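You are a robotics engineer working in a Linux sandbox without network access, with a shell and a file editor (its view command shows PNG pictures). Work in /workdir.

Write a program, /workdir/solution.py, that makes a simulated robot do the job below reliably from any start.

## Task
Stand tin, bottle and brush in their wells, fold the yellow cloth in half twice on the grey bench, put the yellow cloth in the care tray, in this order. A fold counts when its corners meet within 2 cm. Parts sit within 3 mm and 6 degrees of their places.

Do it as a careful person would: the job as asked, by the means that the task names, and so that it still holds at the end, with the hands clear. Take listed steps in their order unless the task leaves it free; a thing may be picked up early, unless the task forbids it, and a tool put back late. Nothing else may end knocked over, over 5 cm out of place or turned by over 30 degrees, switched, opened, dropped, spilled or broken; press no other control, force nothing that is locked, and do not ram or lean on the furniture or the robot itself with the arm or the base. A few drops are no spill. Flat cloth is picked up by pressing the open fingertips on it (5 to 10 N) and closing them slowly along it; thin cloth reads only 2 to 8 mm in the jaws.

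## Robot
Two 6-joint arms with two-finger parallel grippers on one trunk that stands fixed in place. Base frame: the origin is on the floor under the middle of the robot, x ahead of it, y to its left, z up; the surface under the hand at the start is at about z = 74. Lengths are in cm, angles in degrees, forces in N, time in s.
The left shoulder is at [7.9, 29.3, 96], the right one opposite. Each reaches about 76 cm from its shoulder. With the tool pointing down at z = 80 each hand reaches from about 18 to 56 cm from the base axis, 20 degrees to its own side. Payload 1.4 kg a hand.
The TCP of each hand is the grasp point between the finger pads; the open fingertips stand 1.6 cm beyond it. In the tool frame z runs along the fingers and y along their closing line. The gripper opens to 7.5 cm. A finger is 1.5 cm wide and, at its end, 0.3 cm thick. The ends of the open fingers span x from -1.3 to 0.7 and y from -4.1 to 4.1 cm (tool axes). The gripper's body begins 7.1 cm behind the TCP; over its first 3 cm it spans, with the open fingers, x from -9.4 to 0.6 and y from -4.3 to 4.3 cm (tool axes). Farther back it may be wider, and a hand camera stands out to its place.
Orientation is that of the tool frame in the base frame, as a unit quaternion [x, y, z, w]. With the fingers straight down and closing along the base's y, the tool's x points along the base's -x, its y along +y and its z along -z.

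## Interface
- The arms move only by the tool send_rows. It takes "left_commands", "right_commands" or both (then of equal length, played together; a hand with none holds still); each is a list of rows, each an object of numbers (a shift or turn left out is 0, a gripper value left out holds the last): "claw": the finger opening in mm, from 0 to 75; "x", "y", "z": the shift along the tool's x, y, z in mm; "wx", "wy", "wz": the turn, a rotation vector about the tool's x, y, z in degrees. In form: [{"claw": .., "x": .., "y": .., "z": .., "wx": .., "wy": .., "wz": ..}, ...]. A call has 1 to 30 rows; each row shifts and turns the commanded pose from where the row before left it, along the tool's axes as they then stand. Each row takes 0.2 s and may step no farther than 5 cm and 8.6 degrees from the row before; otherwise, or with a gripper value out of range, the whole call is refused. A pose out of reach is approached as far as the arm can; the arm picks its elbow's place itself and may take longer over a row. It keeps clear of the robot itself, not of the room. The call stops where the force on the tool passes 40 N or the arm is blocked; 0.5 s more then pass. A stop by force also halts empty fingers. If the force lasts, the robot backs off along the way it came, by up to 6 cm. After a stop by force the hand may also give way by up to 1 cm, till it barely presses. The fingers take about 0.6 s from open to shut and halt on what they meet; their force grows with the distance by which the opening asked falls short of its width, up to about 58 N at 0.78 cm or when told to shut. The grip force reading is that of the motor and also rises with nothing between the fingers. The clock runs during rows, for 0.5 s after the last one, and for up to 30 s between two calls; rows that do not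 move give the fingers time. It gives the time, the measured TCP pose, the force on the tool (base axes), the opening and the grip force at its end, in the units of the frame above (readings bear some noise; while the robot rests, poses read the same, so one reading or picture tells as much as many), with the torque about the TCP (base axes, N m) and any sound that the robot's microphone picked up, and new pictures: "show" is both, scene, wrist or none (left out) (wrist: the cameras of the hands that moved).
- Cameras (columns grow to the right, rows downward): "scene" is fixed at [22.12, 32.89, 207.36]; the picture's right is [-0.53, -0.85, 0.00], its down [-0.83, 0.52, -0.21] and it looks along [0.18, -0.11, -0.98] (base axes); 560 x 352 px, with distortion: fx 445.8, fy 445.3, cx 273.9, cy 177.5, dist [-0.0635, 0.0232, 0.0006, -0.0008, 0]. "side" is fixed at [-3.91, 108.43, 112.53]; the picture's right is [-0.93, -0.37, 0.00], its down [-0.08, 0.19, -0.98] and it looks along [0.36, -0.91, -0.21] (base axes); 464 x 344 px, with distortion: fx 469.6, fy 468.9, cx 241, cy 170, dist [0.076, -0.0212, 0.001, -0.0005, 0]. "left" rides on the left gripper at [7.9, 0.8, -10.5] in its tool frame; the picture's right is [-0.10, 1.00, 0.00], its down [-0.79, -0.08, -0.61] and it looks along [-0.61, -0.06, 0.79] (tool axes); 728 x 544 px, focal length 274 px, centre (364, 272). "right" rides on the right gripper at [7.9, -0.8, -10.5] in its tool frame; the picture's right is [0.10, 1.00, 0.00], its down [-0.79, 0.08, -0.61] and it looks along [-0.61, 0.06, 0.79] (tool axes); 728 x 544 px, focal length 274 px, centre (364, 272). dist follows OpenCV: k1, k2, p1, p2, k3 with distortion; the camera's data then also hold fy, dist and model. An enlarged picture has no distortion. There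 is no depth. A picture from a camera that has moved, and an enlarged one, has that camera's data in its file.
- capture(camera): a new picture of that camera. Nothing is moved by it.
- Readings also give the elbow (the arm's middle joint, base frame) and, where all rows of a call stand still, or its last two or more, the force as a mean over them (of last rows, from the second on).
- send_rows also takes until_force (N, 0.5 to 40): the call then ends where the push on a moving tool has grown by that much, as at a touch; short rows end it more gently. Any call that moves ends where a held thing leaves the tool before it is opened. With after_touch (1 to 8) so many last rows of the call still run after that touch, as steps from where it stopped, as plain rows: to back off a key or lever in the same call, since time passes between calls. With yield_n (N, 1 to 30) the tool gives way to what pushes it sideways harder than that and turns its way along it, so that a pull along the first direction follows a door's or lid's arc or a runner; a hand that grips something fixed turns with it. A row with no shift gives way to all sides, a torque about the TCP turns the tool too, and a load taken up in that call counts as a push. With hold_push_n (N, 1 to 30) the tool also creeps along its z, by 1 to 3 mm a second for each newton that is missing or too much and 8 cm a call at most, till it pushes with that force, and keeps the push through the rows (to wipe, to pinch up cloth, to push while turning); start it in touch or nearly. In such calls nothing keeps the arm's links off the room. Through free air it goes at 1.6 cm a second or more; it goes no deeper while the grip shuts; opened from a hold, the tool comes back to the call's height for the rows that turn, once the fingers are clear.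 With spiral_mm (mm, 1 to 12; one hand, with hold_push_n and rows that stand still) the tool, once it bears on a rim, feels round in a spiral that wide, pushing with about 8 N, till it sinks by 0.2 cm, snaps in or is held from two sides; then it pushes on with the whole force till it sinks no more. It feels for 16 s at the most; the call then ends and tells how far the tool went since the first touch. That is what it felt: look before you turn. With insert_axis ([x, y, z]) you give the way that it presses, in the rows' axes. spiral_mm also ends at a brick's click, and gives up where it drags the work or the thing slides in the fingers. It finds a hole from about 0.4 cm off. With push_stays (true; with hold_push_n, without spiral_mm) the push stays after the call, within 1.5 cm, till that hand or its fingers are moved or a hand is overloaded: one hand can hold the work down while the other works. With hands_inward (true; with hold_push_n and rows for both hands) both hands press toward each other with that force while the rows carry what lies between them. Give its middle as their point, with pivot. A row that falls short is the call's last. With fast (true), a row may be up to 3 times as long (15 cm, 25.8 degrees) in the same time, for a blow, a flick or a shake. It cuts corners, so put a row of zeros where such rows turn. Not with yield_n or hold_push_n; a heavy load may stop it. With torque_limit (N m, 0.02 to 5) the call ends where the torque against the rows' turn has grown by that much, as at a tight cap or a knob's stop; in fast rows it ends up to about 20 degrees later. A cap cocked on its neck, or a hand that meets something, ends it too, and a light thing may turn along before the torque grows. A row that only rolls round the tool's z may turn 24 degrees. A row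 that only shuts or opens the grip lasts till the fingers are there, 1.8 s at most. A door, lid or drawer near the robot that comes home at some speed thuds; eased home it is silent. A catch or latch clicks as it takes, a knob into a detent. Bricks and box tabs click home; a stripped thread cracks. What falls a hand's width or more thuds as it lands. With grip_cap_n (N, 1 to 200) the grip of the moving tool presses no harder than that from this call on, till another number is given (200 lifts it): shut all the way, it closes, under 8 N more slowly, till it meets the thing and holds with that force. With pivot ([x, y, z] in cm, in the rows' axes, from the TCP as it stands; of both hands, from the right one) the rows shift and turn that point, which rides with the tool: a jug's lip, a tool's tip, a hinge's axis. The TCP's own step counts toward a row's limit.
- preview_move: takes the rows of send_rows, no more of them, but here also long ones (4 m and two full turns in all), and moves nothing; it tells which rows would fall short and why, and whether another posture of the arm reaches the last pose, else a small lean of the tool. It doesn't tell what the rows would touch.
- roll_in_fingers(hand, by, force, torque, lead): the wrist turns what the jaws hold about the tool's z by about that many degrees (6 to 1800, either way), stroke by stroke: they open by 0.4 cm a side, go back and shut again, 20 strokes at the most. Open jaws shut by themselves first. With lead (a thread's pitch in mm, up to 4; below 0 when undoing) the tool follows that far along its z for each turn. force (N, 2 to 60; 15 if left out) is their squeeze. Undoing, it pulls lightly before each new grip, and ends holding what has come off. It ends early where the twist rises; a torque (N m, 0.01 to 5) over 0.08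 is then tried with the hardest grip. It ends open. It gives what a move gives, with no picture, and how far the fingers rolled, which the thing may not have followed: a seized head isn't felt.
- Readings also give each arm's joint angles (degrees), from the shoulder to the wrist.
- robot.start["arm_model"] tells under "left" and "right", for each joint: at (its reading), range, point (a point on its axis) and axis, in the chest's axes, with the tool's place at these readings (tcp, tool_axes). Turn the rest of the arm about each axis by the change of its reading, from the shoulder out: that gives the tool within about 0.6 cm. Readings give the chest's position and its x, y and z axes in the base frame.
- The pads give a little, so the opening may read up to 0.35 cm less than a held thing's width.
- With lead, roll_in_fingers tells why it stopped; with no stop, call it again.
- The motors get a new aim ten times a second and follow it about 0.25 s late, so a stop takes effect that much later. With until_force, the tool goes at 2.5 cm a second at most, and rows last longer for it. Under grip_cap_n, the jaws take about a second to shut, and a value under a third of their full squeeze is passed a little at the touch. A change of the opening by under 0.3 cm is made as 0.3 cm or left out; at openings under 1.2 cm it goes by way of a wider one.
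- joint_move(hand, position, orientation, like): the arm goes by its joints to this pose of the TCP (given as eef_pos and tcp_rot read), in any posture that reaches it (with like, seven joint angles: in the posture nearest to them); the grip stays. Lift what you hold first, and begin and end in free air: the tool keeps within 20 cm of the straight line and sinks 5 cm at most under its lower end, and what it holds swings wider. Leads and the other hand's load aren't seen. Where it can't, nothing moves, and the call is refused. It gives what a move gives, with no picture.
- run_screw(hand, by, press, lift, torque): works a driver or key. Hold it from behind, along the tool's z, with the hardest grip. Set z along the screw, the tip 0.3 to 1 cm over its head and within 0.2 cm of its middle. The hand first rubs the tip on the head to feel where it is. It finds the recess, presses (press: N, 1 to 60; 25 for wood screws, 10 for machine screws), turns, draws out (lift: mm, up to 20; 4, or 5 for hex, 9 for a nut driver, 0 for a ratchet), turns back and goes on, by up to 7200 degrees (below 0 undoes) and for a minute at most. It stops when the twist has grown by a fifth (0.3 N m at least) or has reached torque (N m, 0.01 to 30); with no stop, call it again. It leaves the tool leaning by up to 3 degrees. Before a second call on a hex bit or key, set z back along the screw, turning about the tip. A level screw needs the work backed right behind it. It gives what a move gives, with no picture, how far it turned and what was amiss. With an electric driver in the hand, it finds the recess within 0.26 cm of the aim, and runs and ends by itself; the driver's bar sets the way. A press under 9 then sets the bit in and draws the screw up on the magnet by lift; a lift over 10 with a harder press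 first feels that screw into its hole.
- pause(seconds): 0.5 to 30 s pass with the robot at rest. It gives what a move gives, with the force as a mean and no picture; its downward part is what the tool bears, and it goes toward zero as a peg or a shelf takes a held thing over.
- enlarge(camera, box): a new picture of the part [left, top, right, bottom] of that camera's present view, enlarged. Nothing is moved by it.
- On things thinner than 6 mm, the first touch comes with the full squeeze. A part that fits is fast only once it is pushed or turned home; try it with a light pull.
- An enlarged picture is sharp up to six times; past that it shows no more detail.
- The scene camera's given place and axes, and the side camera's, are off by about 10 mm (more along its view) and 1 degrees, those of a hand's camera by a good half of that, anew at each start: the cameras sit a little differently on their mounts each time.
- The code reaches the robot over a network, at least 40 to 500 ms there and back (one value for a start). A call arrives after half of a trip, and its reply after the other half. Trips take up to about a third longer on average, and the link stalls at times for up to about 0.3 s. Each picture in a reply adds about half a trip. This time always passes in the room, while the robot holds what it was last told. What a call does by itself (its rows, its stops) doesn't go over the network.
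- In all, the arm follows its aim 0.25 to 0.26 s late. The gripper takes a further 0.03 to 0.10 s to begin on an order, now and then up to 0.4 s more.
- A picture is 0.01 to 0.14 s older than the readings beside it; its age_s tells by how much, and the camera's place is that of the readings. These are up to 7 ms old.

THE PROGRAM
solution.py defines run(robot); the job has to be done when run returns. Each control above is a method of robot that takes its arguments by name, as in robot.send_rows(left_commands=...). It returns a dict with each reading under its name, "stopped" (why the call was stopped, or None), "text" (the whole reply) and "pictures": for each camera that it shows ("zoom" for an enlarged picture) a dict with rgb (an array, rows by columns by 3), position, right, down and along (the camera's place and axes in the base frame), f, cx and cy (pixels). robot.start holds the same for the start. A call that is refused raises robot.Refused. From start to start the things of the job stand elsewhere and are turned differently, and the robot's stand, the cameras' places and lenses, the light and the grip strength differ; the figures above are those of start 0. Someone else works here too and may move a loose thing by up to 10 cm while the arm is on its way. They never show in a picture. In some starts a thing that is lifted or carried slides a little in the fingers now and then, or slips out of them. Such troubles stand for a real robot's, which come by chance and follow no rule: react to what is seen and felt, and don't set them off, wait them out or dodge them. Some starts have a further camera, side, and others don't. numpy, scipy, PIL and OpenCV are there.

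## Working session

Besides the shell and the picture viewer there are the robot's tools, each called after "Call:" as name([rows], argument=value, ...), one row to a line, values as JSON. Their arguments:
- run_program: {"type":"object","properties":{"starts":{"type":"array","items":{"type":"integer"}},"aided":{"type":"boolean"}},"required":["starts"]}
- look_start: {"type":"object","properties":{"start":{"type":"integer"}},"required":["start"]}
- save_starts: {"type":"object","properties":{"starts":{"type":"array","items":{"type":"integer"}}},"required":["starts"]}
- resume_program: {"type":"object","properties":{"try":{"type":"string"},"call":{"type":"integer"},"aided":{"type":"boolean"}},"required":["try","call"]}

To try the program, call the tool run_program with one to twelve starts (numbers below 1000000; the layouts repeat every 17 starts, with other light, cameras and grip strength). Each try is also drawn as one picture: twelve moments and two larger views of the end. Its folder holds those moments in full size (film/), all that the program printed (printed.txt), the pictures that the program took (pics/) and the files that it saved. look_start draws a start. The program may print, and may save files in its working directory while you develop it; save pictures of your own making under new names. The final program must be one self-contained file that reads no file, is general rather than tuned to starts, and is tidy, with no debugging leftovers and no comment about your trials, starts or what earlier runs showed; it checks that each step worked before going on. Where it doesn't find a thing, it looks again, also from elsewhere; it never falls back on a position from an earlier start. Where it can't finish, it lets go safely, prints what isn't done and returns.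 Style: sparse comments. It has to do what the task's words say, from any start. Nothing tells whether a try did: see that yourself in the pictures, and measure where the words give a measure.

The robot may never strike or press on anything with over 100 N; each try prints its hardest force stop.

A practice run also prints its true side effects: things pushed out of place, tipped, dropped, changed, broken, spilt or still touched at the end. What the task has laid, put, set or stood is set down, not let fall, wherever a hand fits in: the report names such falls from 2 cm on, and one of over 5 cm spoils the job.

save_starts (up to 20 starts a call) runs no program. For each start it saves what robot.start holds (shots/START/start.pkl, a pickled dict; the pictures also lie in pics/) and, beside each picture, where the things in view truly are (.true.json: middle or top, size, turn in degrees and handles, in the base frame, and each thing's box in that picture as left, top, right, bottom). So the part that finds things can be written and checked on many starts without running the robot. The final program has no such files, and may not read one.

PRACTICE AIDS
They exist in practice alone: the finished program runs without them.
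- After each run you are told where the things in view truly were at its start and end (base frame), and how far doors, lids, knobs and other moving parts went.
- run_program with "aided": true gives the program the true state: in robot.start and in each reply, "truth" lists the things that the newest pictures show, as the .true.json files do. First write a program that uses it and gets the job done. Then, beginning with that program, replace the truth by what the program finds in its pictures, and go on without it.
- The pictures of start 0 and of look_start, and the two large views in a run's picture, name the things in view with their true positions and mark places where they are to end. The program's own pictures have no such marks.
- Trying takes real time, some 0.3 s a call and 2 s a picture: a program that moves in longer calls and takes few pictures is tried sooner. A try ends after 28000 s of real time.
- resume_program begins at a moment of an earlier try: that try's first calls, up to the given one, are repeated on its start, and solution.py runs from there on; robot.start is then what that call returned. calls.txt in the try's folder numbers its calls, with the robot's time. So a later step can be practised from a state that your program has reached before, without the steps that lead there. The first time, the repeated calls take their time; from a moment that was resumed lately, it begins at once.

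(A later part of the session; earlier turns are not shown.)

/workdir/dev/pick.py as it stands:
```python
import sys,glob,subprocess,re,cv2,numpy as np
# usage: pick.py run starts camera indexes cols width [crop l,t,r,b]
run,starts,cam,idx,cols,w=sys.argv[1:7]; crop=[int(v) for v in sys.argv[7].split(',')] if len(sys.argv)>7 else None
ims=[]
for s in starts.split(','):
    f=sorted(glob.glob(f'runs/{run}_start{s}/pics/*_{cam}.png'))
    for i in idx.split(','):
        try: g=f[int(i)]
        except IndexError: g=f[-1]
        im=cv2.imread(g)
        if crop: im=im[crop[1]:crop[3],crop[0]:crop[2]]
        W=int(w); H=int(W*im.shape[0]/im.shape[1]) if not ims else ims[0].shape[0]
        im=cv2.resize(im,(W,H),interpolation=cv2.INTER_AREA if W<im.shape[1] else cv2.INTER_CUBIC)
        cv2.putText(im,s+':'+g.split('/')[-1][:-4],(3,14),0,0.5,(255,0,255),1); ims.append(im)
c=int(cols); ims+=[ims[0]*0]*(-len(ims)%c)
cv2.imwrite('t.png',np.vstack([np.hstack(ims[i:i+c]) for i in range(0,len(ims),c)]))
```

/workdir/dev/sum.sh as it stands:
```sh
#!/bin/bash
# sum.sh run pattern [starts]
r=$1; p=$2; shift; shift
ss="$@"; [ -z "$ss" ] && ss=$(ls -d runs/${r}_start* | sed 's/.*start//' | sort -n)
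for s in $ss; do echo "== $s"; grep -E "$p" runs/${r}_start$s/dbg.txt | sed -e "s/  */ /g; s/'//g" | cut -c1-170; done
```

Call:
run_program(starts=[0,1,2,3,4,6,7,8,9,13,14,16], aided=true)

```text
start 0: the program ran to its end; ended at 76 s after 70 calls; force stops 0; side effects: none; picture: runs/035_start0/film.png
truly, at the start (base frame, cm): green wax tin middle [28.4, 0.7, 75.2], turned -108.0 degrees; wooden polishing brush middle [29.3, -17.4, 75.4], turned 47.0 degrees; leather cream bottle middle [30.2, -25.4, 77.4], turned -87.0 degrees; yellow cloth middle [41.6, 27.6, 74.1], its own corners [[28.5, 45.5, 74.1], [23.9, 15.6, 74.1], [53.9, 10.4, 74.1], [58.4, 40.3, 74.1]], 100% lying open; grey bench top [63.8, 0.3, 74.0], turned -90.0 degrees; care tray top [47.5, -7.0, 74.6], turned -90.0 degrees; wooden care tray middle [47.5, -14.2, 75.2], turned -90.0 degrees
truly, at the end (base frame, cm): green wax tin middle [28.4, 0.7, 75.2], turned -108.0 degrees; wooden polishing brush middle [29.3, -17.4, 75.4], turned 47.0 degrees; leather cream bottle middle [30.2, -25.4, 77.4], turned -87.0 degrees; yellow cloth middle [43.8, 25.6, 74.1], its own corners [[29.2, 42.2, 74.1], [27.3, 12.2, 74.1], [57.5, 9.6, 74.1], [59.4, 39.8, 74.1]], 100% lying open; grey bench top [63.8, 0.3, 74.0], turned -90.0 degrees; care tray top [47.5, -7.0, 74.6], turned -90.0 degrees; wooden care tray middle [47.5, -14.2, 75.2], turned -90.0 degrees

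start 1: the program ran to its end; ended at 451 s after 313 calls; force stops 0; side effects: none; picture: runs/035_start1/film.png
truly, at the start (base frame, cm): green wax tin middle [38.7, -9.0, 75.2], turned -86.0 degrees; wooden polishing brush middle [40.3, -30.0, 75.4], turned 2.0 degrees; leather cream bottle middle [38.3, -39.3, 77.4], turned -66.0 degrees; yellow cloth middle [53.2, 15.3, 74.1], its own corners [[37.3, 30.7, 74.1], [37.8, 0.5, 74.1], [68.2, 0.4, 74.1], [67.6, 30.7, 74.1]], 100% lying open; grey bench top [73.7, -9.7, 74.0], turned -90.0 degrees; care tray top [57.5, -17.0, 74.6], turned -90.0 degrees; wooden care tray middle [57.5, -24.2, 75.2], turned -90.0 degrees
truly, at the end (base frame, cm): green wax tin middle [38.7, -9.0, 75.2], turned -86.0 degrees; wooden polishing brush middle [40.3, -30.0, 75.4], turned 2.0 degrees; leather cream bottle middle [38.3, -39.3, 77.4], turned -66.0 degrees; yellow cloth middle [55.3, -18.6, 75.5], its own corners [[48.2, -11.5, 74.7], [54.3, -17.5, 74.7], [52.0, -13.9, 74.7], [49.3, -11.5, 74.8]], 25% lying open; grey bench top [73.7, -9.7, 74.0], turned -90.0 degrees; care tray top [57.5, -17.0, 74.6], turned -90.0 degrees; glue brush middle [14.2, 70.6, 76.3], turned -170.0 degrees; white charger middle [27.7, 81.8, 86.6], turned -90.0 degrees; glue-caked board middle [-8.3, 79.6, 77.0], turned -179.0 degrees; wooden care tray middle [57.5, -24.2, 75.2], turned -90.0 degrees

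start 2: the program ran to its end; ended at 206 s after 143 calls; force stops 0; side effects: ck cloth is still touched; picture: runs/035_start2/film.png
truly, at the start (base frame, cm): green wax tin middle [35.9, -5.9, 75.2], turned -87.0 degrees; wooden polishing brush middle [34.9, -18.1, 75.4], turned 150.0 degrees; leather cream bottle middle [33.8, -34.1, 77.4], turned -108.0 degrees; yellow cloth middle [53.1, 21.5, 74.1], its own corners [[38.0, 37.8, 74.1], [36.9, 7.5, 74.1], [67.3, 5.8, 74.1], [68.4, 36.1, 74.1]], 100% lying open; grey bench top [68.7, -4.7, 74.0], turned -90.0 degrees; care tray top [52.5, -12.0, 74.6], turned -90.0 degrees; wooden care tray middle [52.5, -19.2, 75.2], turned -90.0 degrees
truly, at the end (base frame, cm): green wax tin middle [35.9, -5.9, 75.2], turned -87.0 degrees; wooden polishing brush middle [34.9, -18.1, 75.4], turned 150.0 degrees; leather cream bottle middle [33.8, -34.1, 77.4], turned -108.0 degrees; yellow cloth middle [37.3, 33.4, 74.4], its own corners [[30.1, 48.8, 74.1], [31.4, 18.8, 74.4], [30.7, 18.5, 74.1], [31.1, 48.7, 74.1]], 49% lying open; grey bench top [68.7, -4.7, 74.0], turned -90.0 degrees; care tray top [52.5, -12.0, 74.6], turned -90.0 degrees; wooden care tray middle [52.5, -19.2, 75.2], turned -90.0 degrees; glue brush middle [9.2, 75.6, 76.3], turned -170.0 degrees
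truly, parts that move: brown mailer right front ear turns from 90 (shut) to 0 (open) degrees: -0 at the start, -0 to -0 on the way, -0 at the end; brown mailer front wall turns from 90 (shut) to 0 (open) degrees: 0 at the start, 0 to 0 on the way, 0 at the end

start 3: the program ran to its end; ended at 457 s after 297 calls; force stops 0; side effects: none; picture: runs/035_start3/film.png
truly, at the start (base frame, cm): green wax tin middle [37.1, -15.5, 75.2], turned -101.0 degrees; wooden polishing brush middle [39.1, -28.6, 75.4], turned -126.0 degrees; leather cream bottle middle [42.6, -36.1, 77.4], turned -73.0 degrees; yellow cloth middle [54.0, 18.8, 74.1], its own corners [[37.0, 33.1, 74.1], [39.7, 2.9, 74.1], [70.0, 5.0, 74.1], [67.3, 35.2, 74.1]], 100% lying open; grey bench top [73.7, -9.7, 74.0], turned -90.0 degrees; care tray top [57.5, -17.0, 74.6], turned -90.0 degrees; wooden care tray middle [57.5, -24.2, 75.2], turned -90.0 degrees
truly, at the end (base frame, cm): green wax tin middle [37.1, -15.5, 75.2], turned -101.0 degrees; wooden polishing brush middle [39.1, -28.6, 75.4], turned -126.0 degrees; leather cream bottle middle [42.6, -36.1, 77.4], turned -73.0 degrees; yellow cloth middle [59.0, -19.3, 75.4], its own corners [[51.4, -10.7, 74.7], [54.2, -12.6, 74.7], [53.5, -11.4, 75.0], [53.8, -10.4, 74.7]], 27% lying open; grey bench top [73.7, -9.7, 74.0], turned -90.0 degrees; care tray top [57.5, -17.0, 74.6], turned -90.0 degrees; glue brush middle [14.2, 70.6, 76.3], turned -170.0 degrees; white charger middle [27.7, 81.8, 86.6], turned -90.0 degrees; crusted glue pot middle [-8.1, 79.6, 81.3], turned 180.0 degrees; glue-caked board middle [-8.3, 79.6, 77.0], turned -179.0 degrees; wooden care tray middle [57.5, -24.2, 75.2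], turned -90.0 degrees

start 4: the program ran to its end; ended at 328 s after 210 calls; force stops 0; side effects: none; picture: runs/035_start4/film.png
truly, at the start (base frame, cm): green wax tin middle [39.8, -11.7, 75.2], turned -80.0 degrees; wooden polishing brush middle [40.3, -25.4, 75.4], turned -136.0 degrees; leather cream bottle middle [42.4, -36.7, 77.4], turned -73.0 degrees; yellow cloth middle [53.2, 19.4, 74.1], its own corners [[37.5, 35.1, 74.1], [37.6, 4.8, 74.1], [67.9, 4.3, 74.1], [67.9, 34.5, 74.1]], 100% lying open; grey bench top [73.7, -9.7, 74.0], turned -90.0 degrees; care tray top [57.5, -17.0, 74.6], turned -90.0 degrees; wooden care tray middle [57.5, -24.2, 75.2], turned -90.0 degrees
truly, at the end (base frame, cm): green wax tin middle [39.8, -11.7, 75.2], turned -80.0 degrees; wooden polishing brush middle [40.3, -25.4, 75.4], turned -136.0 degrees; leather cream bottle middle [42.4, -36.7, 77.4], turned -73.0 degrees; yellow cloth middle [57.5, -17.3, 75.1], its own corners [[50.1, -11.0, 75.1], [50.8, -10.4, 74.7], [50.9, -8.2, 74.7], [51.1, -9.8, 75.1]], 29% lying open; grey bench top [73.7, -9.7, 74.0], turned -90.0 degrees; care tray top [57.5, -17.0, 74.6], turned -90.0 degrees; glue brush middle [14.2, 70.6, 76.3], turned -170.0 degrees; white charger middle [27.7, 81.8, 86.6], turned -90.0 degrees; crusted glue pot middle [-8.1, 79.6, 81.3], turned 180.0 degrees; wooden care tray middle [57.5, -24.2, 75.2], turned -90.0 degrees; glue-caked board middle [-8.3, 79.6, 77.0], turned -179.0 degrees

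start 6: the program ran to its end; ended at 191 s after 138 calls; force stops 0; side effects: ck cloth is still touched; picture: runs/035_start6/film.png
truly, at the start (base frame, cm): green wax tin middle [35.3, -5.2, 75.2], turned -113.0 degrees; wooden polishing brush middle [34.1, -18.5, 75.4], turned -114.0 degrees; leather cream bottle middle [36.0, -28.0, 77.4], turned -86.0 degrees; yellow cloth middle [53.0, 25.0, 74.1], its own corners [[33.6, 35.8, 74.1], [42.0, 6.7, 74.1], [71.3, 14.5, 74.1], [63.0, 43.6, 74.1]], 100% lying open; grey bench top [68.8, 0.3, 74.0], turned -90.0 degrees; care tray top [52.5, -7.0, 74.6], turned -90.0 degrees; wooden care tray middle [52.5, -14.2, 75.2], turned -90.0 degrees
truly, at the end (base frame, cm): green wax tin middle [35.3, -5.2, 75.2], turned -113.0 degrees; wooden polishing brush middle [34.1, -18.5, 75.4], turned -114.0 degrees; leather cream bottle middle [36.0, -28.0, 77.4], turned -86.0 degrees; yellow cloth middle [32.1, 36.4, 74.2], its own corners [[26.9, 52.2, 74.2], [25.5, 22.4, 72.8], [25.2, 21.9, 71.4], [25.9, 51.7, 74.1]], 48% lying open; grey bench top [68.8, 0.3, 74.0], turned -90.0 degrees; care tray top [52.5, -7.0, 74.6], turned -90.0 degrees; rolled leather strap middle [50.0, 30.3, 48.1], turned -90.0 degrees

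start 7: the program ran to its end; ended at 235 s after 185 calls; force stops 0; side effects: none; picture: runs/035_start7/film.png
truly, at the start (base frame, cm): green wax tin middle [39.6, -16.5, 75.2], turned -90.0 degrees; wooden polishing brush middle [39.1, -28.1, 75.4], turned 129.0 degrees; leather cream bottle middle [39.2, -36.9, 77.4], turned -101.0 degrees; yellow cloth middle [55.9, 14.1, 74.1], its own corners [[36.8, 25.4, 74.1], [44.4, -3.9, 74.1], [74.0, 3.2, 74.1], [66.4, 32.5, 74.1]], 100% lying open; grey bench top [73.7, -9.7, 74.0], turned -90.0 degrees; care tray top [57.5, -17.0, 74.6], turned -90.0 degrees
truly, at the end (base frame, cm): green wax tin middle [39.6, -16.5, 75.2], turned -90.0 degrees; wooden polishing brush middle [39.1, -28.1, 75.4], turned 129.0 degrees; leather cream bottle middle [39.2, -36.9, 77.4], turned -101.0 degrees; yellow cloth middle [38.7, 33.4, 73.7], its own corners [[44.3, 47.9, 74.5], [30.6, 25.7, 67.7], [30.6, 29.1, 64.4], [43.3, 50.2, 74.1]], 49% lying open; grey bench top [73.7, -9.7, 74.0], turned -90.0 degrees; care tray top [57.5, -17.0, 74.6], turned -90.0 degrees; glue brush middle [14.2, 70.6, 76.3], turned -170.0 degrees; wooden care tray middle [57.5, -24.2, 75.2], turned -90.0 degrees

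start 8: the program ran to its end; ended at 310 s after 190 calls; force stops 0; side effects: none; picture: runs/035_start8/film.png
truly, at the start (base frame, cm): green wax tin middle [38.9, -13.2, 75.2], turned -73.0 degrees; wooden polishing brush middle [37.7, -28.7, 75.4], turned -7.0 degrees; leather cream bottle middle [41.9, -38.1, 77.4], turned -104.0 degrees; yellow cloth middle [50.4, 15.3, 74.1], its own corners [[33.3, 29.5, 74.1], [36.2, -0.6, 74.1], [66.5, 1.6, 74.1], [63.7, 31.7, 74.1]], 100% lying open; grey bench top [73.7, -9.7, 74.0], turned -90.0 degrees; care tray top [57.5, -17.0, 74.6], turned -90.0 degrees; wooden care tray middle [57.5, -24.2, 75.2], turned -90.0 degrees
truly, at the end (base frame, cm): green wax tin middle [38.9, -13.2, 75.2], turned -73.0 degrees; wooden polishing brush middle [37.7, -28.7, 75.4], turned -7.0 degrees; leather cream bottle middle [41.9, -38.1, 77.4], turned -104.0 degrees; yellow cloth middle [57.9, -17.8, 75.2], its own corners [[50.7, -9.3, 74.7], [56.2, -16.4, 74.7], [53.1, -10.1, 75.7], [54.4, -10.1, 74.7]], 28% lying open; grey bench top [73.7, -9.7, 74.0], turned -90.0 degrees; care tray top [57.5, -17.0, 74.6], turned -90.0 degrees

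start 9: the program ran to its end; ended at 375 s after 250 calls; force stops 0; side effects: none; picture: runs/035_start9/film.png
truly, at the start (base frame, cm): green wax tin middle [27.8, -16.7, 75.2], turned -108.0 degrees; wooden polishing brush middle [30.3, -30.4, 75.4], turned 147.0 degrees; leather cream bottle middle [28.3, -40.7, 77.4], turned -88.0 degrees; yellow cloth middle [46.8, 11.5, 74.1], its own corners [[34.3, 29.8, 74.1], [28.7, 0.1, 74.1], [58.5, -6.1, 74.1], [64.0, 23.6, 74.1]], 100% lying open; grey bench top [63.7, -14.7, 74.0], turned -90.0 degrees; care tray top [47.5, -22.0, 74.6], turned -90.0 degrees; wooden care tray middle [47.5, -29.2, 75.2], turned -90.0 degrees
truly, at the end (base frame, cm): green wax tin middle [27.8, -16.7, 75.2], turned -108.0 degrees; wooden polishing brush middle [30.3, -30.4, 75.4], turned 147.0 degrees; leather cream bottle middle [28.3, -40.7, 77.4], turned -88.0 degrees; yellow cloth middle [33.8, 35.7, 73.7], its own corners [[27.8, 47.2, 68.2], [25.9, 22.4, 74.8], [25.2, 22.2, 74.1], [29.3, 46.6, 67.7]], 47% lying open; grey bench top [63.7, -14.7, 74.0], turned -90.0 degrees; care tray top [47.5, -22.0, 74.6], turned -90.0 degrees; wooden care tray middle [47.5, -29.2, 75.2], turned -90.0 degrees; glue brush middle [4.2, 65.6, 76.3], turned -170.0 degrees

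start 13: the program ran to its end; ended at 501 s after 343 calls; force stops 0; side effects: none; picture: runs/035_start13/film.png
truly, at the start (base frame, cm): green wax tin middle [22.8, -9.5, 75.2], turned -77.0 degrees; wooden polishing brush middle [25.7, -21.7, 75.4], turned -22.0 degrees; leather cream bottle middle [27.9, -33.0, 77.4], turned -72.0 degrees; yellow cloth middle [41.5, 23.7, 74.1], its own corners [[33.1, 44.2, 74.1], [21.5, 16.2, 74.1], [49.3, 4.1, 74.1], [60.9, 31.9, 74.1]], 100% lying open; grey bench top [58.7, -4.7, 74.0], turned -90.0 degrees; care tray top [42.5, -12.0, 74.6], turned -90.0 degrees; wooden care tray middle [42.5, -19.2, 75.2], turned -90.0 degrees
truly, at the end (base frame, cm): green wax tin middle [22.8, -9.5, 75.2], turned -77.0 degrees; wooden polishing brush middle [25.7, -21.7, 75.4], turned -22.0 degrees; leather cream bottle middle [27.9, -33.0, 77.4], turned -72.0 degrees; yellow cloth middle [35.5, 42.5, 74.2], its own corners [[32.1, 58.2, 71.9], [25.6, 30.3, 74.7], [24.9, 30.2, 74.1], [33.6, 58.5, 72.2]], 53% lying open; grey bench top [58.7, -4.7, 74.0], turned -90.0 degrees; care tray top [42.5, -12.0, 74.6], turned -90.0 degrees; rolled leather strap middle [40.0, 25.3, 48.1], turned -90.0 degrees; wooden care tray middle [42.5, -19.2, 75.2], turned -90.0 degrees; grey stiffener panel middle [47.2, 22.3, 38.2], turned -90.0 degrees

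start 14: the program ran to its end; ended at 219 s after 142 calls; force stops 0; side effects: none; picture: runs/035_start14/film.png
truly, at the start (base frame, cm): green wax tin middle [34.4, -5.9, 75.2], turned -117.0 degrees; wooden polishing brush middle [36.1, -17.8, 75.4], turned -19.0 degrees; leather cream bottle middle [37.7, -32.2, 77.4], turned -96.0 degrees; yellow cloth middle [48.2, 19.6, 74.1], its own corners [[31.8, 34.5, 74.1], [33.3, 4.3, 74.1], [63.7, 5.2, 74.1], [62.1, 35.5, 74.1]], 100% lying open; grey bench top [68.7, -4.7, 74.0], turned -90.0 degrees; care tray top [52.5, -12.0, 74.6], turned -90.0 degrees; wooden care tray middle [52.5, -19.2, 75.2], turned -90.0 degrees
truly, at the end (base frame, cm): green wax tin middle [34.4, -5.9, 75.2], turned -117.0 degrees; wooden polishing brush middle [36.1, -17.8, 75.4], turned -19.0 degrees; leather cream bottle middle [37.7, -32.2, 77.4], turned -96.0 degrees; yellow cloth middle [38.1, 47.5, 73.3], its own corners [[27.2, 56.1, 68.9], [35.8, 32.5, 74.4], [35.5, 32.0, 74.1], [27.7, 56.1, 68.5]], 43% lying open; grey bench top [68.7, -4.7, 74.0], turned -90.0 degrees; care tray top [52.5, -12.0, 74.6], turned -90.0 degrees; wooden care tray middle [52.5, -19.2, 75.2], turned -90.0 degrees; white charger middle [22.7, 86.8, 86.6], turned -90.0 degrees

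start 16: the program ran to its end; ended at 336 s after 227 calls; force stops 0; side effects: none; picture: runs/035_start16/film.png
truly, at the start (base frame, cm): green wax tin middle [40.1, -14.1, 75.2], turned -82.0 degrees; wooden polishing brush middle [39.8, -29.2, 75.4], turned -110.0 degrees; leather cream bottle middle [41.8, -39.3, 77.4], turned -67.0 degrees; yellow cloth middle [57.4, 11.6, 74.1], its own corners [[41.8, 27.4, 74.1], [41.7, -2.9, 74.1], [72.0, -3.6, 74.1], [72.2, 26.6, 74.1]], 100% lying open; grey bench top [73.7, -14.7, 74.0], turned -90.0 degrees; care tray top [57.5, -22.0, 74.6], turned -90.0 degrees; wooden care tray middle [57.5, -29.2, 75.2], turned -90.0 degrees
truly, at the end (base frame, cm): green wax tin middle [40.1, -14.1, 75.2], turned -82.0 degrees; wooden polishing brush middle [39.8, -29.2, 75.4], turned -110.0 degrees; leather cream bottle middle [41.8, -39.3, 77.4], turned -67.0 degrees; yellow cloth middle [41.6, 36.8, 73.4], its own corners [[34.0, 46.5, 67.7], [36.6, 22.8, 74.3], [35.2, 21.9, 74.1], [32.9, 46.2, 67.9]], 46% lying open; grey bench top [73.7, -14.7, 74.0], turned -90.0 degrees; care tray top [57.5, -22.0, 74.6], turned -90.0 degrees; wooden care tray middle [57.5, -29.2, 75.2], turned -90.0 degrees
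```

```bash
cd /workdir; dev/sum.sh 035 '^[A-Z]' | grep -v -E 'CLOTH_CORNER|TAKE_CORNERS|FIND_CLOTH' | sed -e 's/[][(),]//g' | cut -c1-150
```

```text
== 0
V 0 True 5 17 0 12
FIND_EDGE 1.0
UNFINISHED the cloth is out of the left arms reach
== 1
V 1 False 5 17 0 12
FIND_EDGE 1.0
LAY_IN_TWO True -0.7 -0.7 0.1 0.6 0.3 0.6
FIND_EDGE 1.3
DRAG F 5 L 0 want 12.3 went 11.7 got 0.7 7.0 way 85 dir -93 -0.8 -0.6 0.0 0.6 0.3 0.6
DRAG F 5 L 0 want 12.3 went 11.7 got 0.4 3.1 way 88 dir -95 -0.7 -0.6 0.0 0.6 0.3 0.6
DRAG F 5 L 0 want 12.3 went 11.5 got -0.0 3.5 way 90 dir -100 -0.8 -0.5 0.0 0.7 0.2 0.7
DRAG F 5 L 0 want 10.1 went 9.6 got 0.2 3.9 way 90 dir -102 -0.8 -0.5 0.1 0.6 0.2 0.8
DRAG F 5 L 0 want 6.2 went 5.3 got 0.4 3.4 way 90 dir -104 -0.8 -0.4 0.1 0.7 0.2 0.8
DRAG F 5 L 0 want 3.0 went 2.4 got -0.0 2.1 way 93 dir -105 -0.7 -0.4 0.8 0.6 0.1 0.7
DRAG F 5 L 0 want 1.8 went 1.1 got 0.0 0.8 way 92 dir -105 -0.7 0.1 1.8 0.7 0.1 0.7
BRING_TO_EDGE true over 4.7 -0.1 4.5 -1.9 seen 3.2 dir -105 29.4 14.5 -0.7 0.1 1.8 0.7 0.1 0.7
TAKE_END lean 25 w 0.25 tool 2.7 2.3 -2.7 1.6 1.2 -3.0
DOWN2 held -1.6 1.4 0.9 -1.1 2.0 2.3 free 0.5 -0.3 0.1 -0.5 0.3 0.3 tip 1.2 4.5 1.1 dir -76
LAY_IN_FOUR TLTRBL -1.1 -0.4 0.8 1.0 -0.5 0.1 -1.1 1.0 0.1 max 2.6
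TAKE_CREASE True 0.33 TLTRBL -0.6 -0.8 0.2 1.0 -0.4 0.1 -1.1 0.6 0.1 max 2.4
LAY_IN_TRAY TLTRBL -2.4 -3.8 0.7 3.6 2.3 0.7 -2.4 -2.7 0.8 max 8.6 at -6.5 10.6 0.7
== 2
V 2 True 6.5 17 -8 12
FIND_EDGE 1.4
LAY_IN_TWO True -0.5 -0.6 0.3 1.2 0.1 0.5
FIND_EDGE 0.9
TAKE_CREASE True 0.25 -1.1 -0.0 0.0 1.1 0.0 0.5
UNFINISHED a place is out of the left arms reach
== 3
V 3 False 6.5 17 -8 12
FIND_EDGE 0.8
LAY_IN_TWO True -0.4 -0.6 0.1 0.9 0.3 1.1
FIND_EDGE 1.4
DRAG F 5 L -8 want 12.3 went 12.0 got 0.9 6.2 way 84 dir -94 -0.4 -0.5 0.1 0.9 0.4 0.9
DRAG F 5 L -8 want 12.3 went 12.2 got 0.2 3.2 way 89 dir -97 -0.4 -0.5 0.1 0.9 0.3 0.9
DRAG F 5 L -8 want 12.3 went 12.2 got 1.0 3.8 way 88 dir -100 -0.3 -0.4 0.2 1.0 0.2 0.8
DRAG F 5 L -8 want 8.4 went 7.9 got 0.0 2.8 way 95 dir -100 -0.3 -0.3 0.2 0.9 0.3 0.8
DRAG F 5 L -8 want 5.4 went 5.2 got -0.1 2.8 way 95 dir -101 -0.3 -0.3 0.4 0.9 0.2 0.9
DRAG F 5 L -8 want 2.6 went 2.4 got 0.1 1.9 way 95 dir -101 -0.3 0.1 1.7 0.9 0.3 0.9
BRING_TO_EDGE true over 4.5 0.2 4.4 -1.5 seen 3.6 dir -101 29.4 14.6 -0.3 0.1 1.7 0.9 0.3 0.9
TAKE_END lean 20 w 0.25 tool 4.7 2.4 -3.4 4.1 2.2 -3.5
DOWN2 held -2.0 0.4 0.6 -2.2 1.0 1.6 free 0.7 -0.2 0.1 -0.7 0.2 0.3 tip 0.9 6.2 1.1 dir -80
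LAY_IN_FOUR TLTRBL -1.1 -1.2 0.1 1.3 -0.5 0.1 -1.7 0.3 0.1 max 3.1
TAKE_CREASE True 0.34 TLTRBL -0.7 -1.7 0.1 1.3 -0.4 0.1 -1.2 0.0 0.1 max 2.6
LAY_IN_TRAY TLTRBL -0.7 -2.1 0.7 1.2 0.7 0.7 -1.0 0.3 0.7 max 3.4 at -4.3 12.9 0.8
== 4
V 4 True 5 8 0 20
FIND_EDGE 2.1
LAY_IN_TWO True -0.2 -0.4 0.3 1.0 0.5 0.7
FIND_EDGE 0.9
TAKE_CREASE True 0.82 -0.2 0.2 0.1 0.9 0.5 0.5
PULL_TO_EDGE dir -78 seen -85 corner 29.7 2.1 -0.5 -0.1 0.4 0.5 0.7 0.8 0.6
BRING_TO_EDGE true over 2.5 0.0 2.1 -0.5 seen 2.7 dir -78 28.6 14.7 -0.1 0.4 0.5 0.7 0.8 0.6
TAKE_END lean 10 w 0.24 tool 4.4 0.6 -3.1 3.9 0.6 -2.7
DOWN2 held -1.2 -0.2 2.7 -1.3 0.6 2.1 free 1.3 -0.0 0.1 -1.3 0.0 0.1 tip 0.7 4.5 1.2 dir -82
LAY_IN_FOUR TLTRBL 0.2 -0.6 0.4 2.5 0.0 0.1 -0.1 0.1 0.2 max 2.6
TAKE_CREASE True 0.36 TLTRBL 1.8 -0.3 0.5 2.4 0.3 0.1 0.6 0.3 0.4 max 2.5
LAY_IN_TRAY TLTRBL 2.8 -0.7 1.1 2.2 -0.1 0.7 1.6 0.2 1.1 max 2.9 at -6.8 14.4 0.9
== 6
V 6 True 6.5 8 -8 20
FIND_EDGE 1.2
LAY_IN_TWO True 0.4 -0.4 0.7 0.4 0.4 1.5
FIND_EDGE 1.0
TAKE_CREASE True 0.24 1.0 0.3 0.2 0.4 0.5 1.4
UNFINISHED a place is out of the left arms reach
== 7
V 7 False 6.5 8 -8 20
FIND_EDGE 1.4
LAY_IN_TWO True -2.9 1.8 1.3 1.1 -0.9 4.8
FIND_EDGE 0.8
DRAG F 5 L -8 want 12.3 went 13.1 got 0.9 9.0 way 81 dir -101 -2.4 2.2 1.1 2.1 -1.0 4.1
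DRAG F 5 L -8 want 12.3 went 12.8 got 1.7 6.3 way 81 dir -113 -1.8 2.7 1.1 0.4 -1.8 4.5
DRAG F 5 L -8 want 12.0 went 12.3 got 1.8 8.4 way 81 dir -121 1.0 -2.3 0.4 0.0 -3.4 3.3
UNFINISHED the cloth was not seen lying as it should
== 8
V 8 True 5 17 0 12
FIND_EDGE 1.4
LAY_IN_TWO True -0.8 -0.7 0.1 0.4 0.3 0.5
FIND_EDGE 0.7
TAKE_CREASE True 0.24 -0.9 -0.3 0.1 0.4 0.2 0.4
PULL_TO_EDGE dir -86 seen -82 corner 45.1 3.0 -2.3 -0.7 0.8 2.6 0.5 0.3 0.4
BRING_TO_EDGE true over 3.8 0.3 3.0 -2.3 seen 1.8 dir -84 28.9 15.0 -0.7 0.8 2.6 0.5 0.3 0.4
TAKE_END lean 15 w 0.29 tool 3.2 2.1 -4.1 1.2 0.2 0.2
DOWN2 held -4.0 -1.7 3.7 -0.5 1.3 1.0 free 3.4 1.7 0.1 -3.4 -1.7 0.2 tip -0.6 2.4 1.2 dir -72
LAY_IN_FOUR TLTRBL -1.3 0.7 0.2 6.7 3.3 0.1 1.2 3.2 0.5 max 8.5
TAKE_CREASE True 0.32 TLTRBL -1.0 -0.2 0.2 5.9 4.6 0.1 0.5 3.4 0.4 max 8.3
LAY_IN_TRAY TLTRBL -0.8 -2.4 0.7 6.3 3.1 0.7 -0.0 1.3 0.7 max 9.0 at -3.9 12.7 1.0
== 9
V 9 False 5 17 0 12
FIND_EDGE 2.5
LAY_IN_TWO True -0.8 -0.6 0.1 0.7 0.3 0.7
FIND_EDGE 0.9
DRAG F 5 L 0 want 10.5 went 10.5 got 0.9 5.6 way 84 dir -94 -0.9 -0.5 0.1 0.8 0.2 0.7
DRAG F 5 L 0 want 4.8 went 4.3 got 0.4 2.7 way 89 dir -94 -0.9 -0.5 0.2 0.7 0.1 0.7
DRAG F 5 L 0 want 2.1 went 1.8 got 0.2 1.6 way 91 dir -95 -1.0 -0.3 1.1 0.7 0.1 0.7
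DRAG F 5 L 0 want 1.4 went 1.1 got -0.1 0.8 way 92 dir -95 -1.5 0.1 1.3 0.8 0.2 0.7
DRAG F 5 L 0 want 1.5 went 1.1 got 0.1 0.4 way 92 dir -95 -1.8 0.2 1.0 0.8 0.2 0.7
DRAG F 5 L 0 want 1.7 went 1.1 got 0.0 0.4 way 92 dir -96 -2.3 1.5 2.2 0.8 0.1 0.7
DRAG F 5 L 0 want 1.5 went 1.0 got 0.0 -0.1 way 91 dir -96 -1.5 0.6 0.5 0.7 0.2 0.7
UNFINISHED the cloth was not seen lying as it should
== 13
V 13 False 5 8 0 20
FIND_EDGE 1.4
LAY_IN_TWO True -0.7 -0.8 0.2 0.6 0.3 0.6
FIND_EDGE 1.3
DRAG F 5 L 0 want 12.3 went 12.2 got 0.3 5.8 way 86 dir -93 -0.7 -0.7 0.2 0.7 0.3 0.6
DRAG F 5 L 0 want 12.3 went 11.7 got 0.7 6.1 way 86 dir -96 -0.8 -0.6 0.2 0.7 0.3 0.6
DRAG F 5 L 0 want 12.3 went 11.6 got -0.0 4.0 way 92 dir -100 -0.8 -0.6 0.2 0.7 0.2 0.6
DRAG F 5 L 0 want 10.4 went 10.1 got 0.4 5.1 way 91 dir -103 -0.9 -0.5 0.2 0.7 0.2 0.6
DRAG F 5 L 0 want 4.8 went 4.2 got 0.1 3.7 way 91 dir -104 -0.8 -0.5 0.5 0.7 0.1 0.6
DRAG F 5 L 0 want 1.9 went 1.3 got 0.0 1.1 way 94 dir -104 -0.9 -0.2 1.5 0.8 0.1 0.6
DRAG F 5 L 0 want 1.1 went 0.4 got -0.0 0.3 way 92 dir -104 -0.9 0.3 2.2 0.7 0.1 0.6
DRAG F 5 L 0 want 1.2 went 0.4 got -0.1 0.2 way 92 dir -104 -0.9 1.0 2.7 0.8 0.1 0.6
DRAG F 5 L 0 want 1.2 went 0.6 got -0.0 0.3 way 92 dir -104 -0.9 1.3 2.4 0.7 0.1 0.6
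DRAG F 5 L 0 want 1.2 went 0.5 got 0.1 0.1 way 92 dir -106 -0.9 1.5 1.7 0.7 0.2 0.6
DRAG F 5 L 0 want 1.7 went 1.0 got -0.1 0.1 way 92 dir -106 -1.6 0.5 0.5 0.7 0.1 0.6
DRAG F 5 L 0 want 5.0 went 3.9 got -0.1 -1.0 way -88 dir -105 -1.5 -0.3 -0.3 0.7 0.1 0.6
UNFINISHED the cloth could not be brought to the benchs edge
== 14
V 14 True 6.5 8 -8 20
FIND_EDGE 0.9
LAY_IN_TWO True -0.5 -0.6 0.1 0.7 0.3 0.6
FIND_EDGE 1.3
TAKE_CREASE True 0.87 -0.4 0.0 0.2 0.5 0.2 0.3
PULL_TO_EDGE dir -71 seen -79 corner 26.9 1.9 -5.5 -0.5 0.0 0.4 0.3 0.5 0.3
UNFINISHED the cloth was not seen lying as it should
== 16
V 16 True 5 17 0 12
FIND_EDGE 2.4
LAY_IN_TWO True 1.1 -0.4 0.5 0.7 0.6 1.3
FIND_EDGE 1.2
TAKE_CREASE True 0.22 0.7 0.0 0.3 0.7 0.5 1.3
PULL_TO_EDGE dir -83 seen -88 corner 32.0 3.0 -1.5 0.6 0.2 0.0 1.3 0.9 0.2
DRAG F 5 L 0 want 2.1 went 1.3 got -0.0 0.6 way 90 dir -83 0.8 0.6 0.1 1.3 0.9 0.2
DRAG F 5 L 0 want 1.3 went 0.8 got 0.0 -0.0 way 90 dir -84 0.8 0.7 0.1 1.4 0.9 0.2
DRAG F 5 L 0 want 2.5 went 2.0 got 0.0 0.7 way 90 dir -84 1.1 0.3 -0.2 1.4 0.9 0.2
UNFINISHED the cloth was not seen lying as it should
```

```bash
cd /workdir; python3 dev/pick.py 035 1,3,4,8 zoom -6,-5,-4,-3,-2 5 380
```

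```text
(no output)
```

View /workdir/t.png

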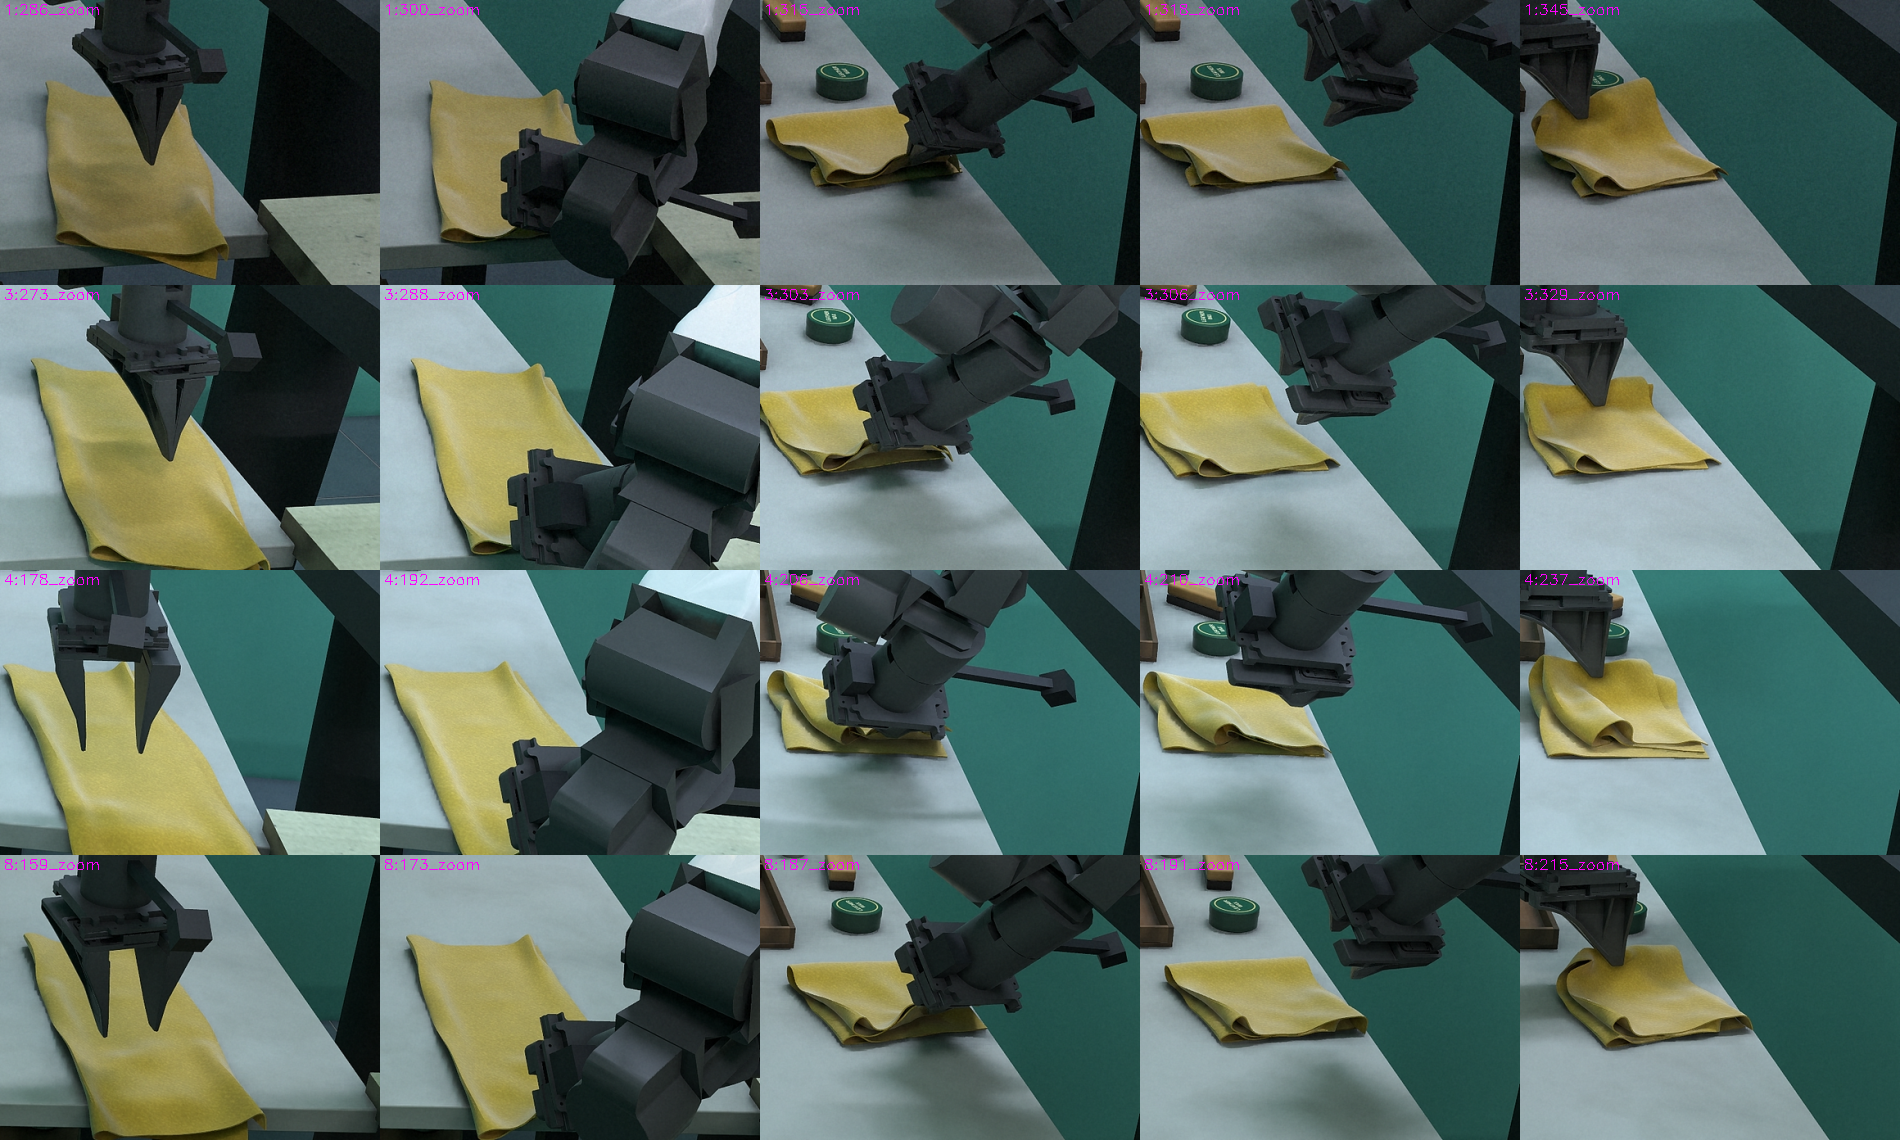

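```bash
cd /workdir; for r in $(ls runs | cut -c1-3 | sort -u); do n=$(ls -d runs/${r}_* | wc -l); echo -n "$r($n): "; cat runs/${r}_*/dbg.txt runs/${r}_*/printed.txt 2>/dev/null | grep -oE '^[A-Za-z][A-Za-z0-9_]+' | sort | uniq -c | sort -rn | head -9 | awk '{printf "%s ", $2}'; echo; done
```

```text
002(1): right claw chest right_tcp_rot right_joint right_gripper_force right_grip_width right_ft_torque right_ft_force 
003(1): via arr Traceback KeyError 
004(1): small still via arr 
005(1): zoom chest right_joint right_gripper_force right_grip_width right_elbow left right_mean right_ft_torque 
006(1): zoom touch pinch low lift lay above 
007(6): jm cal scenezoom refused 
008(3): sighting settle errors tray 
009(2): tips sighting lifted corners 
010(4): sighting wall tips corners variant lifted end down 
011(12): sighting tips lifted tray laid fold2 top4 top2 lift4 
012(12): sighting tips TAKE edge far corners tray lift4 dragged 
013(12): sighting tips seen slide lifted hanging down tray slid 
014(2): sighting 
015(12): sighting SEEN tips hanging down slide slid fold1 SLID 
016(10): SEEN sighting slide slid SLID UNFINISHED 
017(12): sighting tips SEEN lift TAKE1 slide slid lift2 half2 
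018(3): CFG 
019(3): CFG 
020(12): sighting tips lift hang half fold down TAKE1 TAKE2 
021(12): sighting tips down lift TAKE1 slide slid hanging hang 
022(6): sighting UNFINISHED PART KeyError 
023(6): sighting HOVER PART HELD GRIPPED END DOWN right_tcp_rot right_eef_pos 
024(1): 
025(12): LOOK_AT_WELL sighting PICK_UP SPOT CARRY_TO_WELL LOWER_INTO_WELL UNFINISHED 
026(12): LOOK_AT_WELL CARRY sighting SPOT LOWER_INTO_WELL PICK_UP DONE UNFINISHED 
027(10): TRAY_BEHIND sighting SPOT PICK_UP LOWER_INTO_WELL CARRY UNFINISHED TypeError 
028(8): TRAY_BEHIND SPOT sighting PICK_UP CARRY LOWER_INTO_WELL UNFINISHED DONE SLID 
029(12): sighting tips slide slid UNFINISHED SLID turned strip lift 
030(12): sighting tips down under strip slide slid shut pat 
031(5): sighting dragged DRAG tips slide slid lift hang half 
032(8): sighting dragged DRAG tips down under strip slide slid 
033(6): sighting DRAG CLOTH_CORNER FIND_CLOTH TAKE_CORNERS LAY_IN_TWO UNFINISHED FIND_BENCH 
034(8): sighting CLOTH_CORNER DRAG FIND_CLOTH UNFINISHED FIND_NEAR_EDGE TAKE_CORNERS LAY_IN_TWO TAKE_END 
035(12): sighting CLOTH_CORNER DRAG FIND_EDGE FIND_CLOTH TAKE_CORNERS LAY_IN_TWO TAKE_CREASE UNFINISHED 
```

```bash
cd /workdir; dev/sum.sh 032 '^(V|OVER|TAKE2|DOWN2|GAPS2|GAPS1|UNF)' | sed -e 's/[][(),]//g' | cut -c1-160
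```

```text
== 1
V 1 2.6 {inset: 4.5 flap: 2.6 apex: 9 roll: 45 roll2: 40 h: 1.2 k: 1}
GAPS1 held -0.2 -0.1 0.5 0.7 0.6 0.7 free 0.5 -0.1 0.1 -0.5 -0.1 0.1 max 30.2
OVER wanted 23.5 got 23.3 dir -101 held 2.4 0.5 2.5 0.  pairs 0.1 -0.2 0.4 -0.6 0.7 0.6 0.1 -0.1 0.5 -0.5 0.6 0.6
TAKE2 w 3.78 under -1.5 -4.5 0.5 -1.7 -4.5 0.0 shut -2.4 -4.7 0.5 -2.5 -4.5 -0.2 flap 2.76 2.62 None
DOWN2 held 1.6 1.0 1.9 0.1 0.0 4.2 free 0.7 -0.1 0.4 1.3 -0.7 0.1 tip -2.7 3.2 1.1  2.3 -1.4 -0.1
GAPS2 held 1.1 1.0 1.6 0.0 -0.2 1.4 free 0.9 -0.1 0.4 1.4 -0.7 0.1 max 2.3
== 2
V 2 2.0 {inset: 7.0 flap: 2.6 apex: 9 roll: 45 roll2: 40 h: 1.2 k: 2}
GAPS1 held -0.5 -0.0 0.2 0.9 0.5 0.9 free 0.3 0.0 0.1 -0.9 0.1 0.1 max 30.2
OVER wanted 24.7 got 22.3 dir -76 held 0.1 0.1 0.2 0.1 pairs 0.0 -0.5 0.1 -0.6 0.9 0.8 -0.1 -0.7 0.0 -0.6 1.0 0.8
TAKE2 w 0.17 under -1.9 -7.4 0.1 -1.8 -6.6 0.1 shut -1.6 -7.1 0.1 -1.6 -6.7 0.1 flap 1.85 1.85 None
DOWN2 held -0.4 1.6 1.5 -15.9 -3.6 0.1 free 0.1 0.2 0.7 0.7 -0.7 0.1 tip -2.2 7.1 1.1 -2.9 0.7 0.9
GAPS2 held -0.8 1.0 1.5 -16.4 -3.6 0.1 free -0.5 -0.3 0.7 0.1 -1.3 0.1 max 16.7
== 3
V 3 2.6 {inset: 2.5 flap: 3.4 apex: 9 roll: 45 roll2: 40 h: 1.2 k: 3}
GAPS1 held -0.2 -0.2 0.6 0.6 0.5 0.9 free 0.5 0.0 0.1 -0.2 -0.1 0.1 max 30.3
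OVER wanted 20.8 got 20.3 dir -99 held  2.9 0.5 3. -0.1 pairs 0.2 -0.2 0.5 -0.5 0.6 0.8 0.1 -0.2 0.6 -0.5 0.6 0.8
TAKE2 w 0.25 under -2.5 -2.6 0.5 -2.6 -2.4 -0.1 shut -1.3 -3.2 2.7 -1.6 -2.1 1.5 flap 2.17 1.65 None
DOWN2 held 0.4 -0.5 3.1 -0.1 0.4 2.8 free 0.8 -0.1 0.3 1.0 0.2 0.1 tip -1.9 2.4 1.1 -0.2 0.3 1.3
GAPS2 held 1.2 -0.9 1.1 0.5 0.1 0.8 free 0.9 -0.4 0.1 1.1 0.1 0.1 max 1.4
== 4
V 4 2.0 {inset: 4.5 flap: 3.4 apex: 9 roll: 45 roll2: 40 h: 1.2 k: 4}
GAPS1 held 0.0 -0.1 0.4 0.8 0.4 0.4 free 0.2 0.0 0.1 -0.6 -0.1 0.1 max 30.4
OVER wanted 25.6 got 22.8 dir -68 held 0.7 0.2 0.5 0.1 pairs 0.1 0.0 0.3 -0.4 0.8 0.3 -0.2 0.1 0.1 -0.5 0.7 0.2
TAKE2 w 0.23 under -2.5 -4.5 0.2 -2.4 -4.5 0.1 shut -1.7 -4.0 0.2 -1.5 -3.7 0.9 flap 1.79 1.54 None
DOWN2 held 0.3 -0.9 1.7 -3.1 0.7 3.4 free 0.2 -0.5 0.2 0.2 -0.4 0.1 tip -2.2 3.7 1.4 -3.5 2. 1.3
GAPS2 held 0.1 -1.4 1.6 -0.9 -0.3 1.6 free -0.1 -0.9 0.2 -0.1 -0.7 0.1 max 1.7
== 6
V 6 2.0 {inset: 2.5 flap: 2.6 apex: 12 roll: 45 roll2: 40 h: 1.2 k: 6}
GAPS1 held -0.2 -0.1 0.5 0.8 0.4 0.5 free 0.6 -0.0 0.1 -0.7 0.0 0.1 max 30.2
OVER wanted 24.7 got 20.1 dir -72 held -2.3 0.1 -1.6 0.8 pairs 0.1 -0.2 0.4 -0.4 0.8 0.4 0.2 -1.6 -0.7 -0.5 0.7 0.4
TAKE2 w 0.0 under 1.3 -3.3 0.1 1.1 -1.7 0.8 shut 1.0 -3.2 0.1 0.8 -1.5 0.8 flap 1.5 0.9 None
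DOWN2 held -29.3 -0.8 0.1 -29.5 0.8 0.8 free -0.3 -0.8 0.1 0.3 -0.3 0.1 tip -1.5 1.0 0.8 -2.5 0.9 1.1
GAPS2 held -29.3 -0.9 0.2 -29.6 0.4 0.5 free -0.3 -1.5 0.1 0.0 -1.1 0.1 max 29.7
== 8
V 8 2.0 {inset: 7.0 flap: 2.6 apex: 12 roll: 45 roll2: 40 h: 1.2 k: 8}
GAPS1 held -0.3 -0.1 0.5 0.9 0.5 0.9 free 0.4 0.0 0.1 -0.7 -0.0 0.1 max 30.3
OVER wanted 24.7 got 17.5 dir -73 held -4.7 0.5 -4.6 0.1 pairs 0.1 -0.3 0.4 -0.5 0.9 0.8 0.0 -0.2 0.4 -0.5 0.9 0.8
TAKE2 w 0.0 under 2.8 -7.1 0.5 2.7 -6.9 0.1 shut 3.2 -6.6 0.5 3.2 -6.4 0.1 flap 3.23 3.23 None
DOWN2 held -30.0 -0.1 0.5 -30.0 0.1 0.1 free -0.2 0.4 0.9 0.2 -0.4 0.1 tip -3.5 5.6 1.2 -2.5 1.1 0.8
GAPS2 held -30.0 -0.1 0.5 -30.1 0.2 0.1 free -0.6 -0.2 0.8 -0.1 -1.0 0.1 max 30.0
== 9
V 9 2.6 {inset: 2.5 flap: 3.4 apex: 12 roll: 45 roll2: 40 h: 1.2 k: 9}
GAPS1 held -0.4 -0.3 0.5 0.3 0.5 0.5 free 0.1 -0.1 0.1 -0.4 -0.1 0.1 max 30.3
OVER wanted 16.0 got 15.5 dir -92 held  2.8 0.5 3. -0.3 pairs 0.3 -0.4 0.4 -0.5 0.3 0.4 0.2 -0.4 0.8 -0.5 0.4 0.4
TAKE2 w 0.25 under -2.5 -2.8 0.8 -2.7 -2.3 1.1 shut -2.7 -3.3 1.4 -2.3 -2.5 2.2 flap 2.76 2.76 None
DOWN2 held -0.2 -1.0 2.5 -1.5 0.2 3.2 free -0.5 -1.7 0.1 -0.0 -1.1 0.1 tip -2.8 2.7 1.0  0.8 -0.7 -0.7
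GAPS2 held 0.5 -1.2 0.9 -0.0 0.2 0.8 free -0.2 -1.8 0.1 0.3 -1.1 0.1 max 2.1
== 11
V 11 2.6 {inset: 7.0 flap: 3.4 apex: 12 roll: 45 roll2: 40 h: 1.2 k: 11}
GAPS1 held -1.3 -0.5 0.6 0.2 0.3 0.7 free 0.6 -0.0 0.1 -0.2 0.0 0.1 max 30.2
OVER wanted 23.5 got 21.3 dir -86 held 0.9 0.4 1.6 0.1 pairs 0.5 -1.3 0.5 -0.3 0.2 0.6 0.5 -1.7 0.3 -0.4 0.2 0.5
TAKE2 w 4.69 under -1.5 -7.8 0.4 -2.0 -6.2 0.1 shut -3.8 -7.9 0.3 -4.2 -6.2 0.0 flap 4.13 4.43 None
DOWN2 held -12.7 -0.5 2.5 -11.4 0.4 4.1 free 15.6 -2.7 0.6 15.6 -3.1 0.1 tip -5.4 3.8 1.6 -0.2 2.6 8.5
GAPS2 held -0.4 -0.5 4.6 0.4 -0.7 2.9 free 19.6 -3.0 0.6 19.5 -3.3 0.1 max 20.6
```

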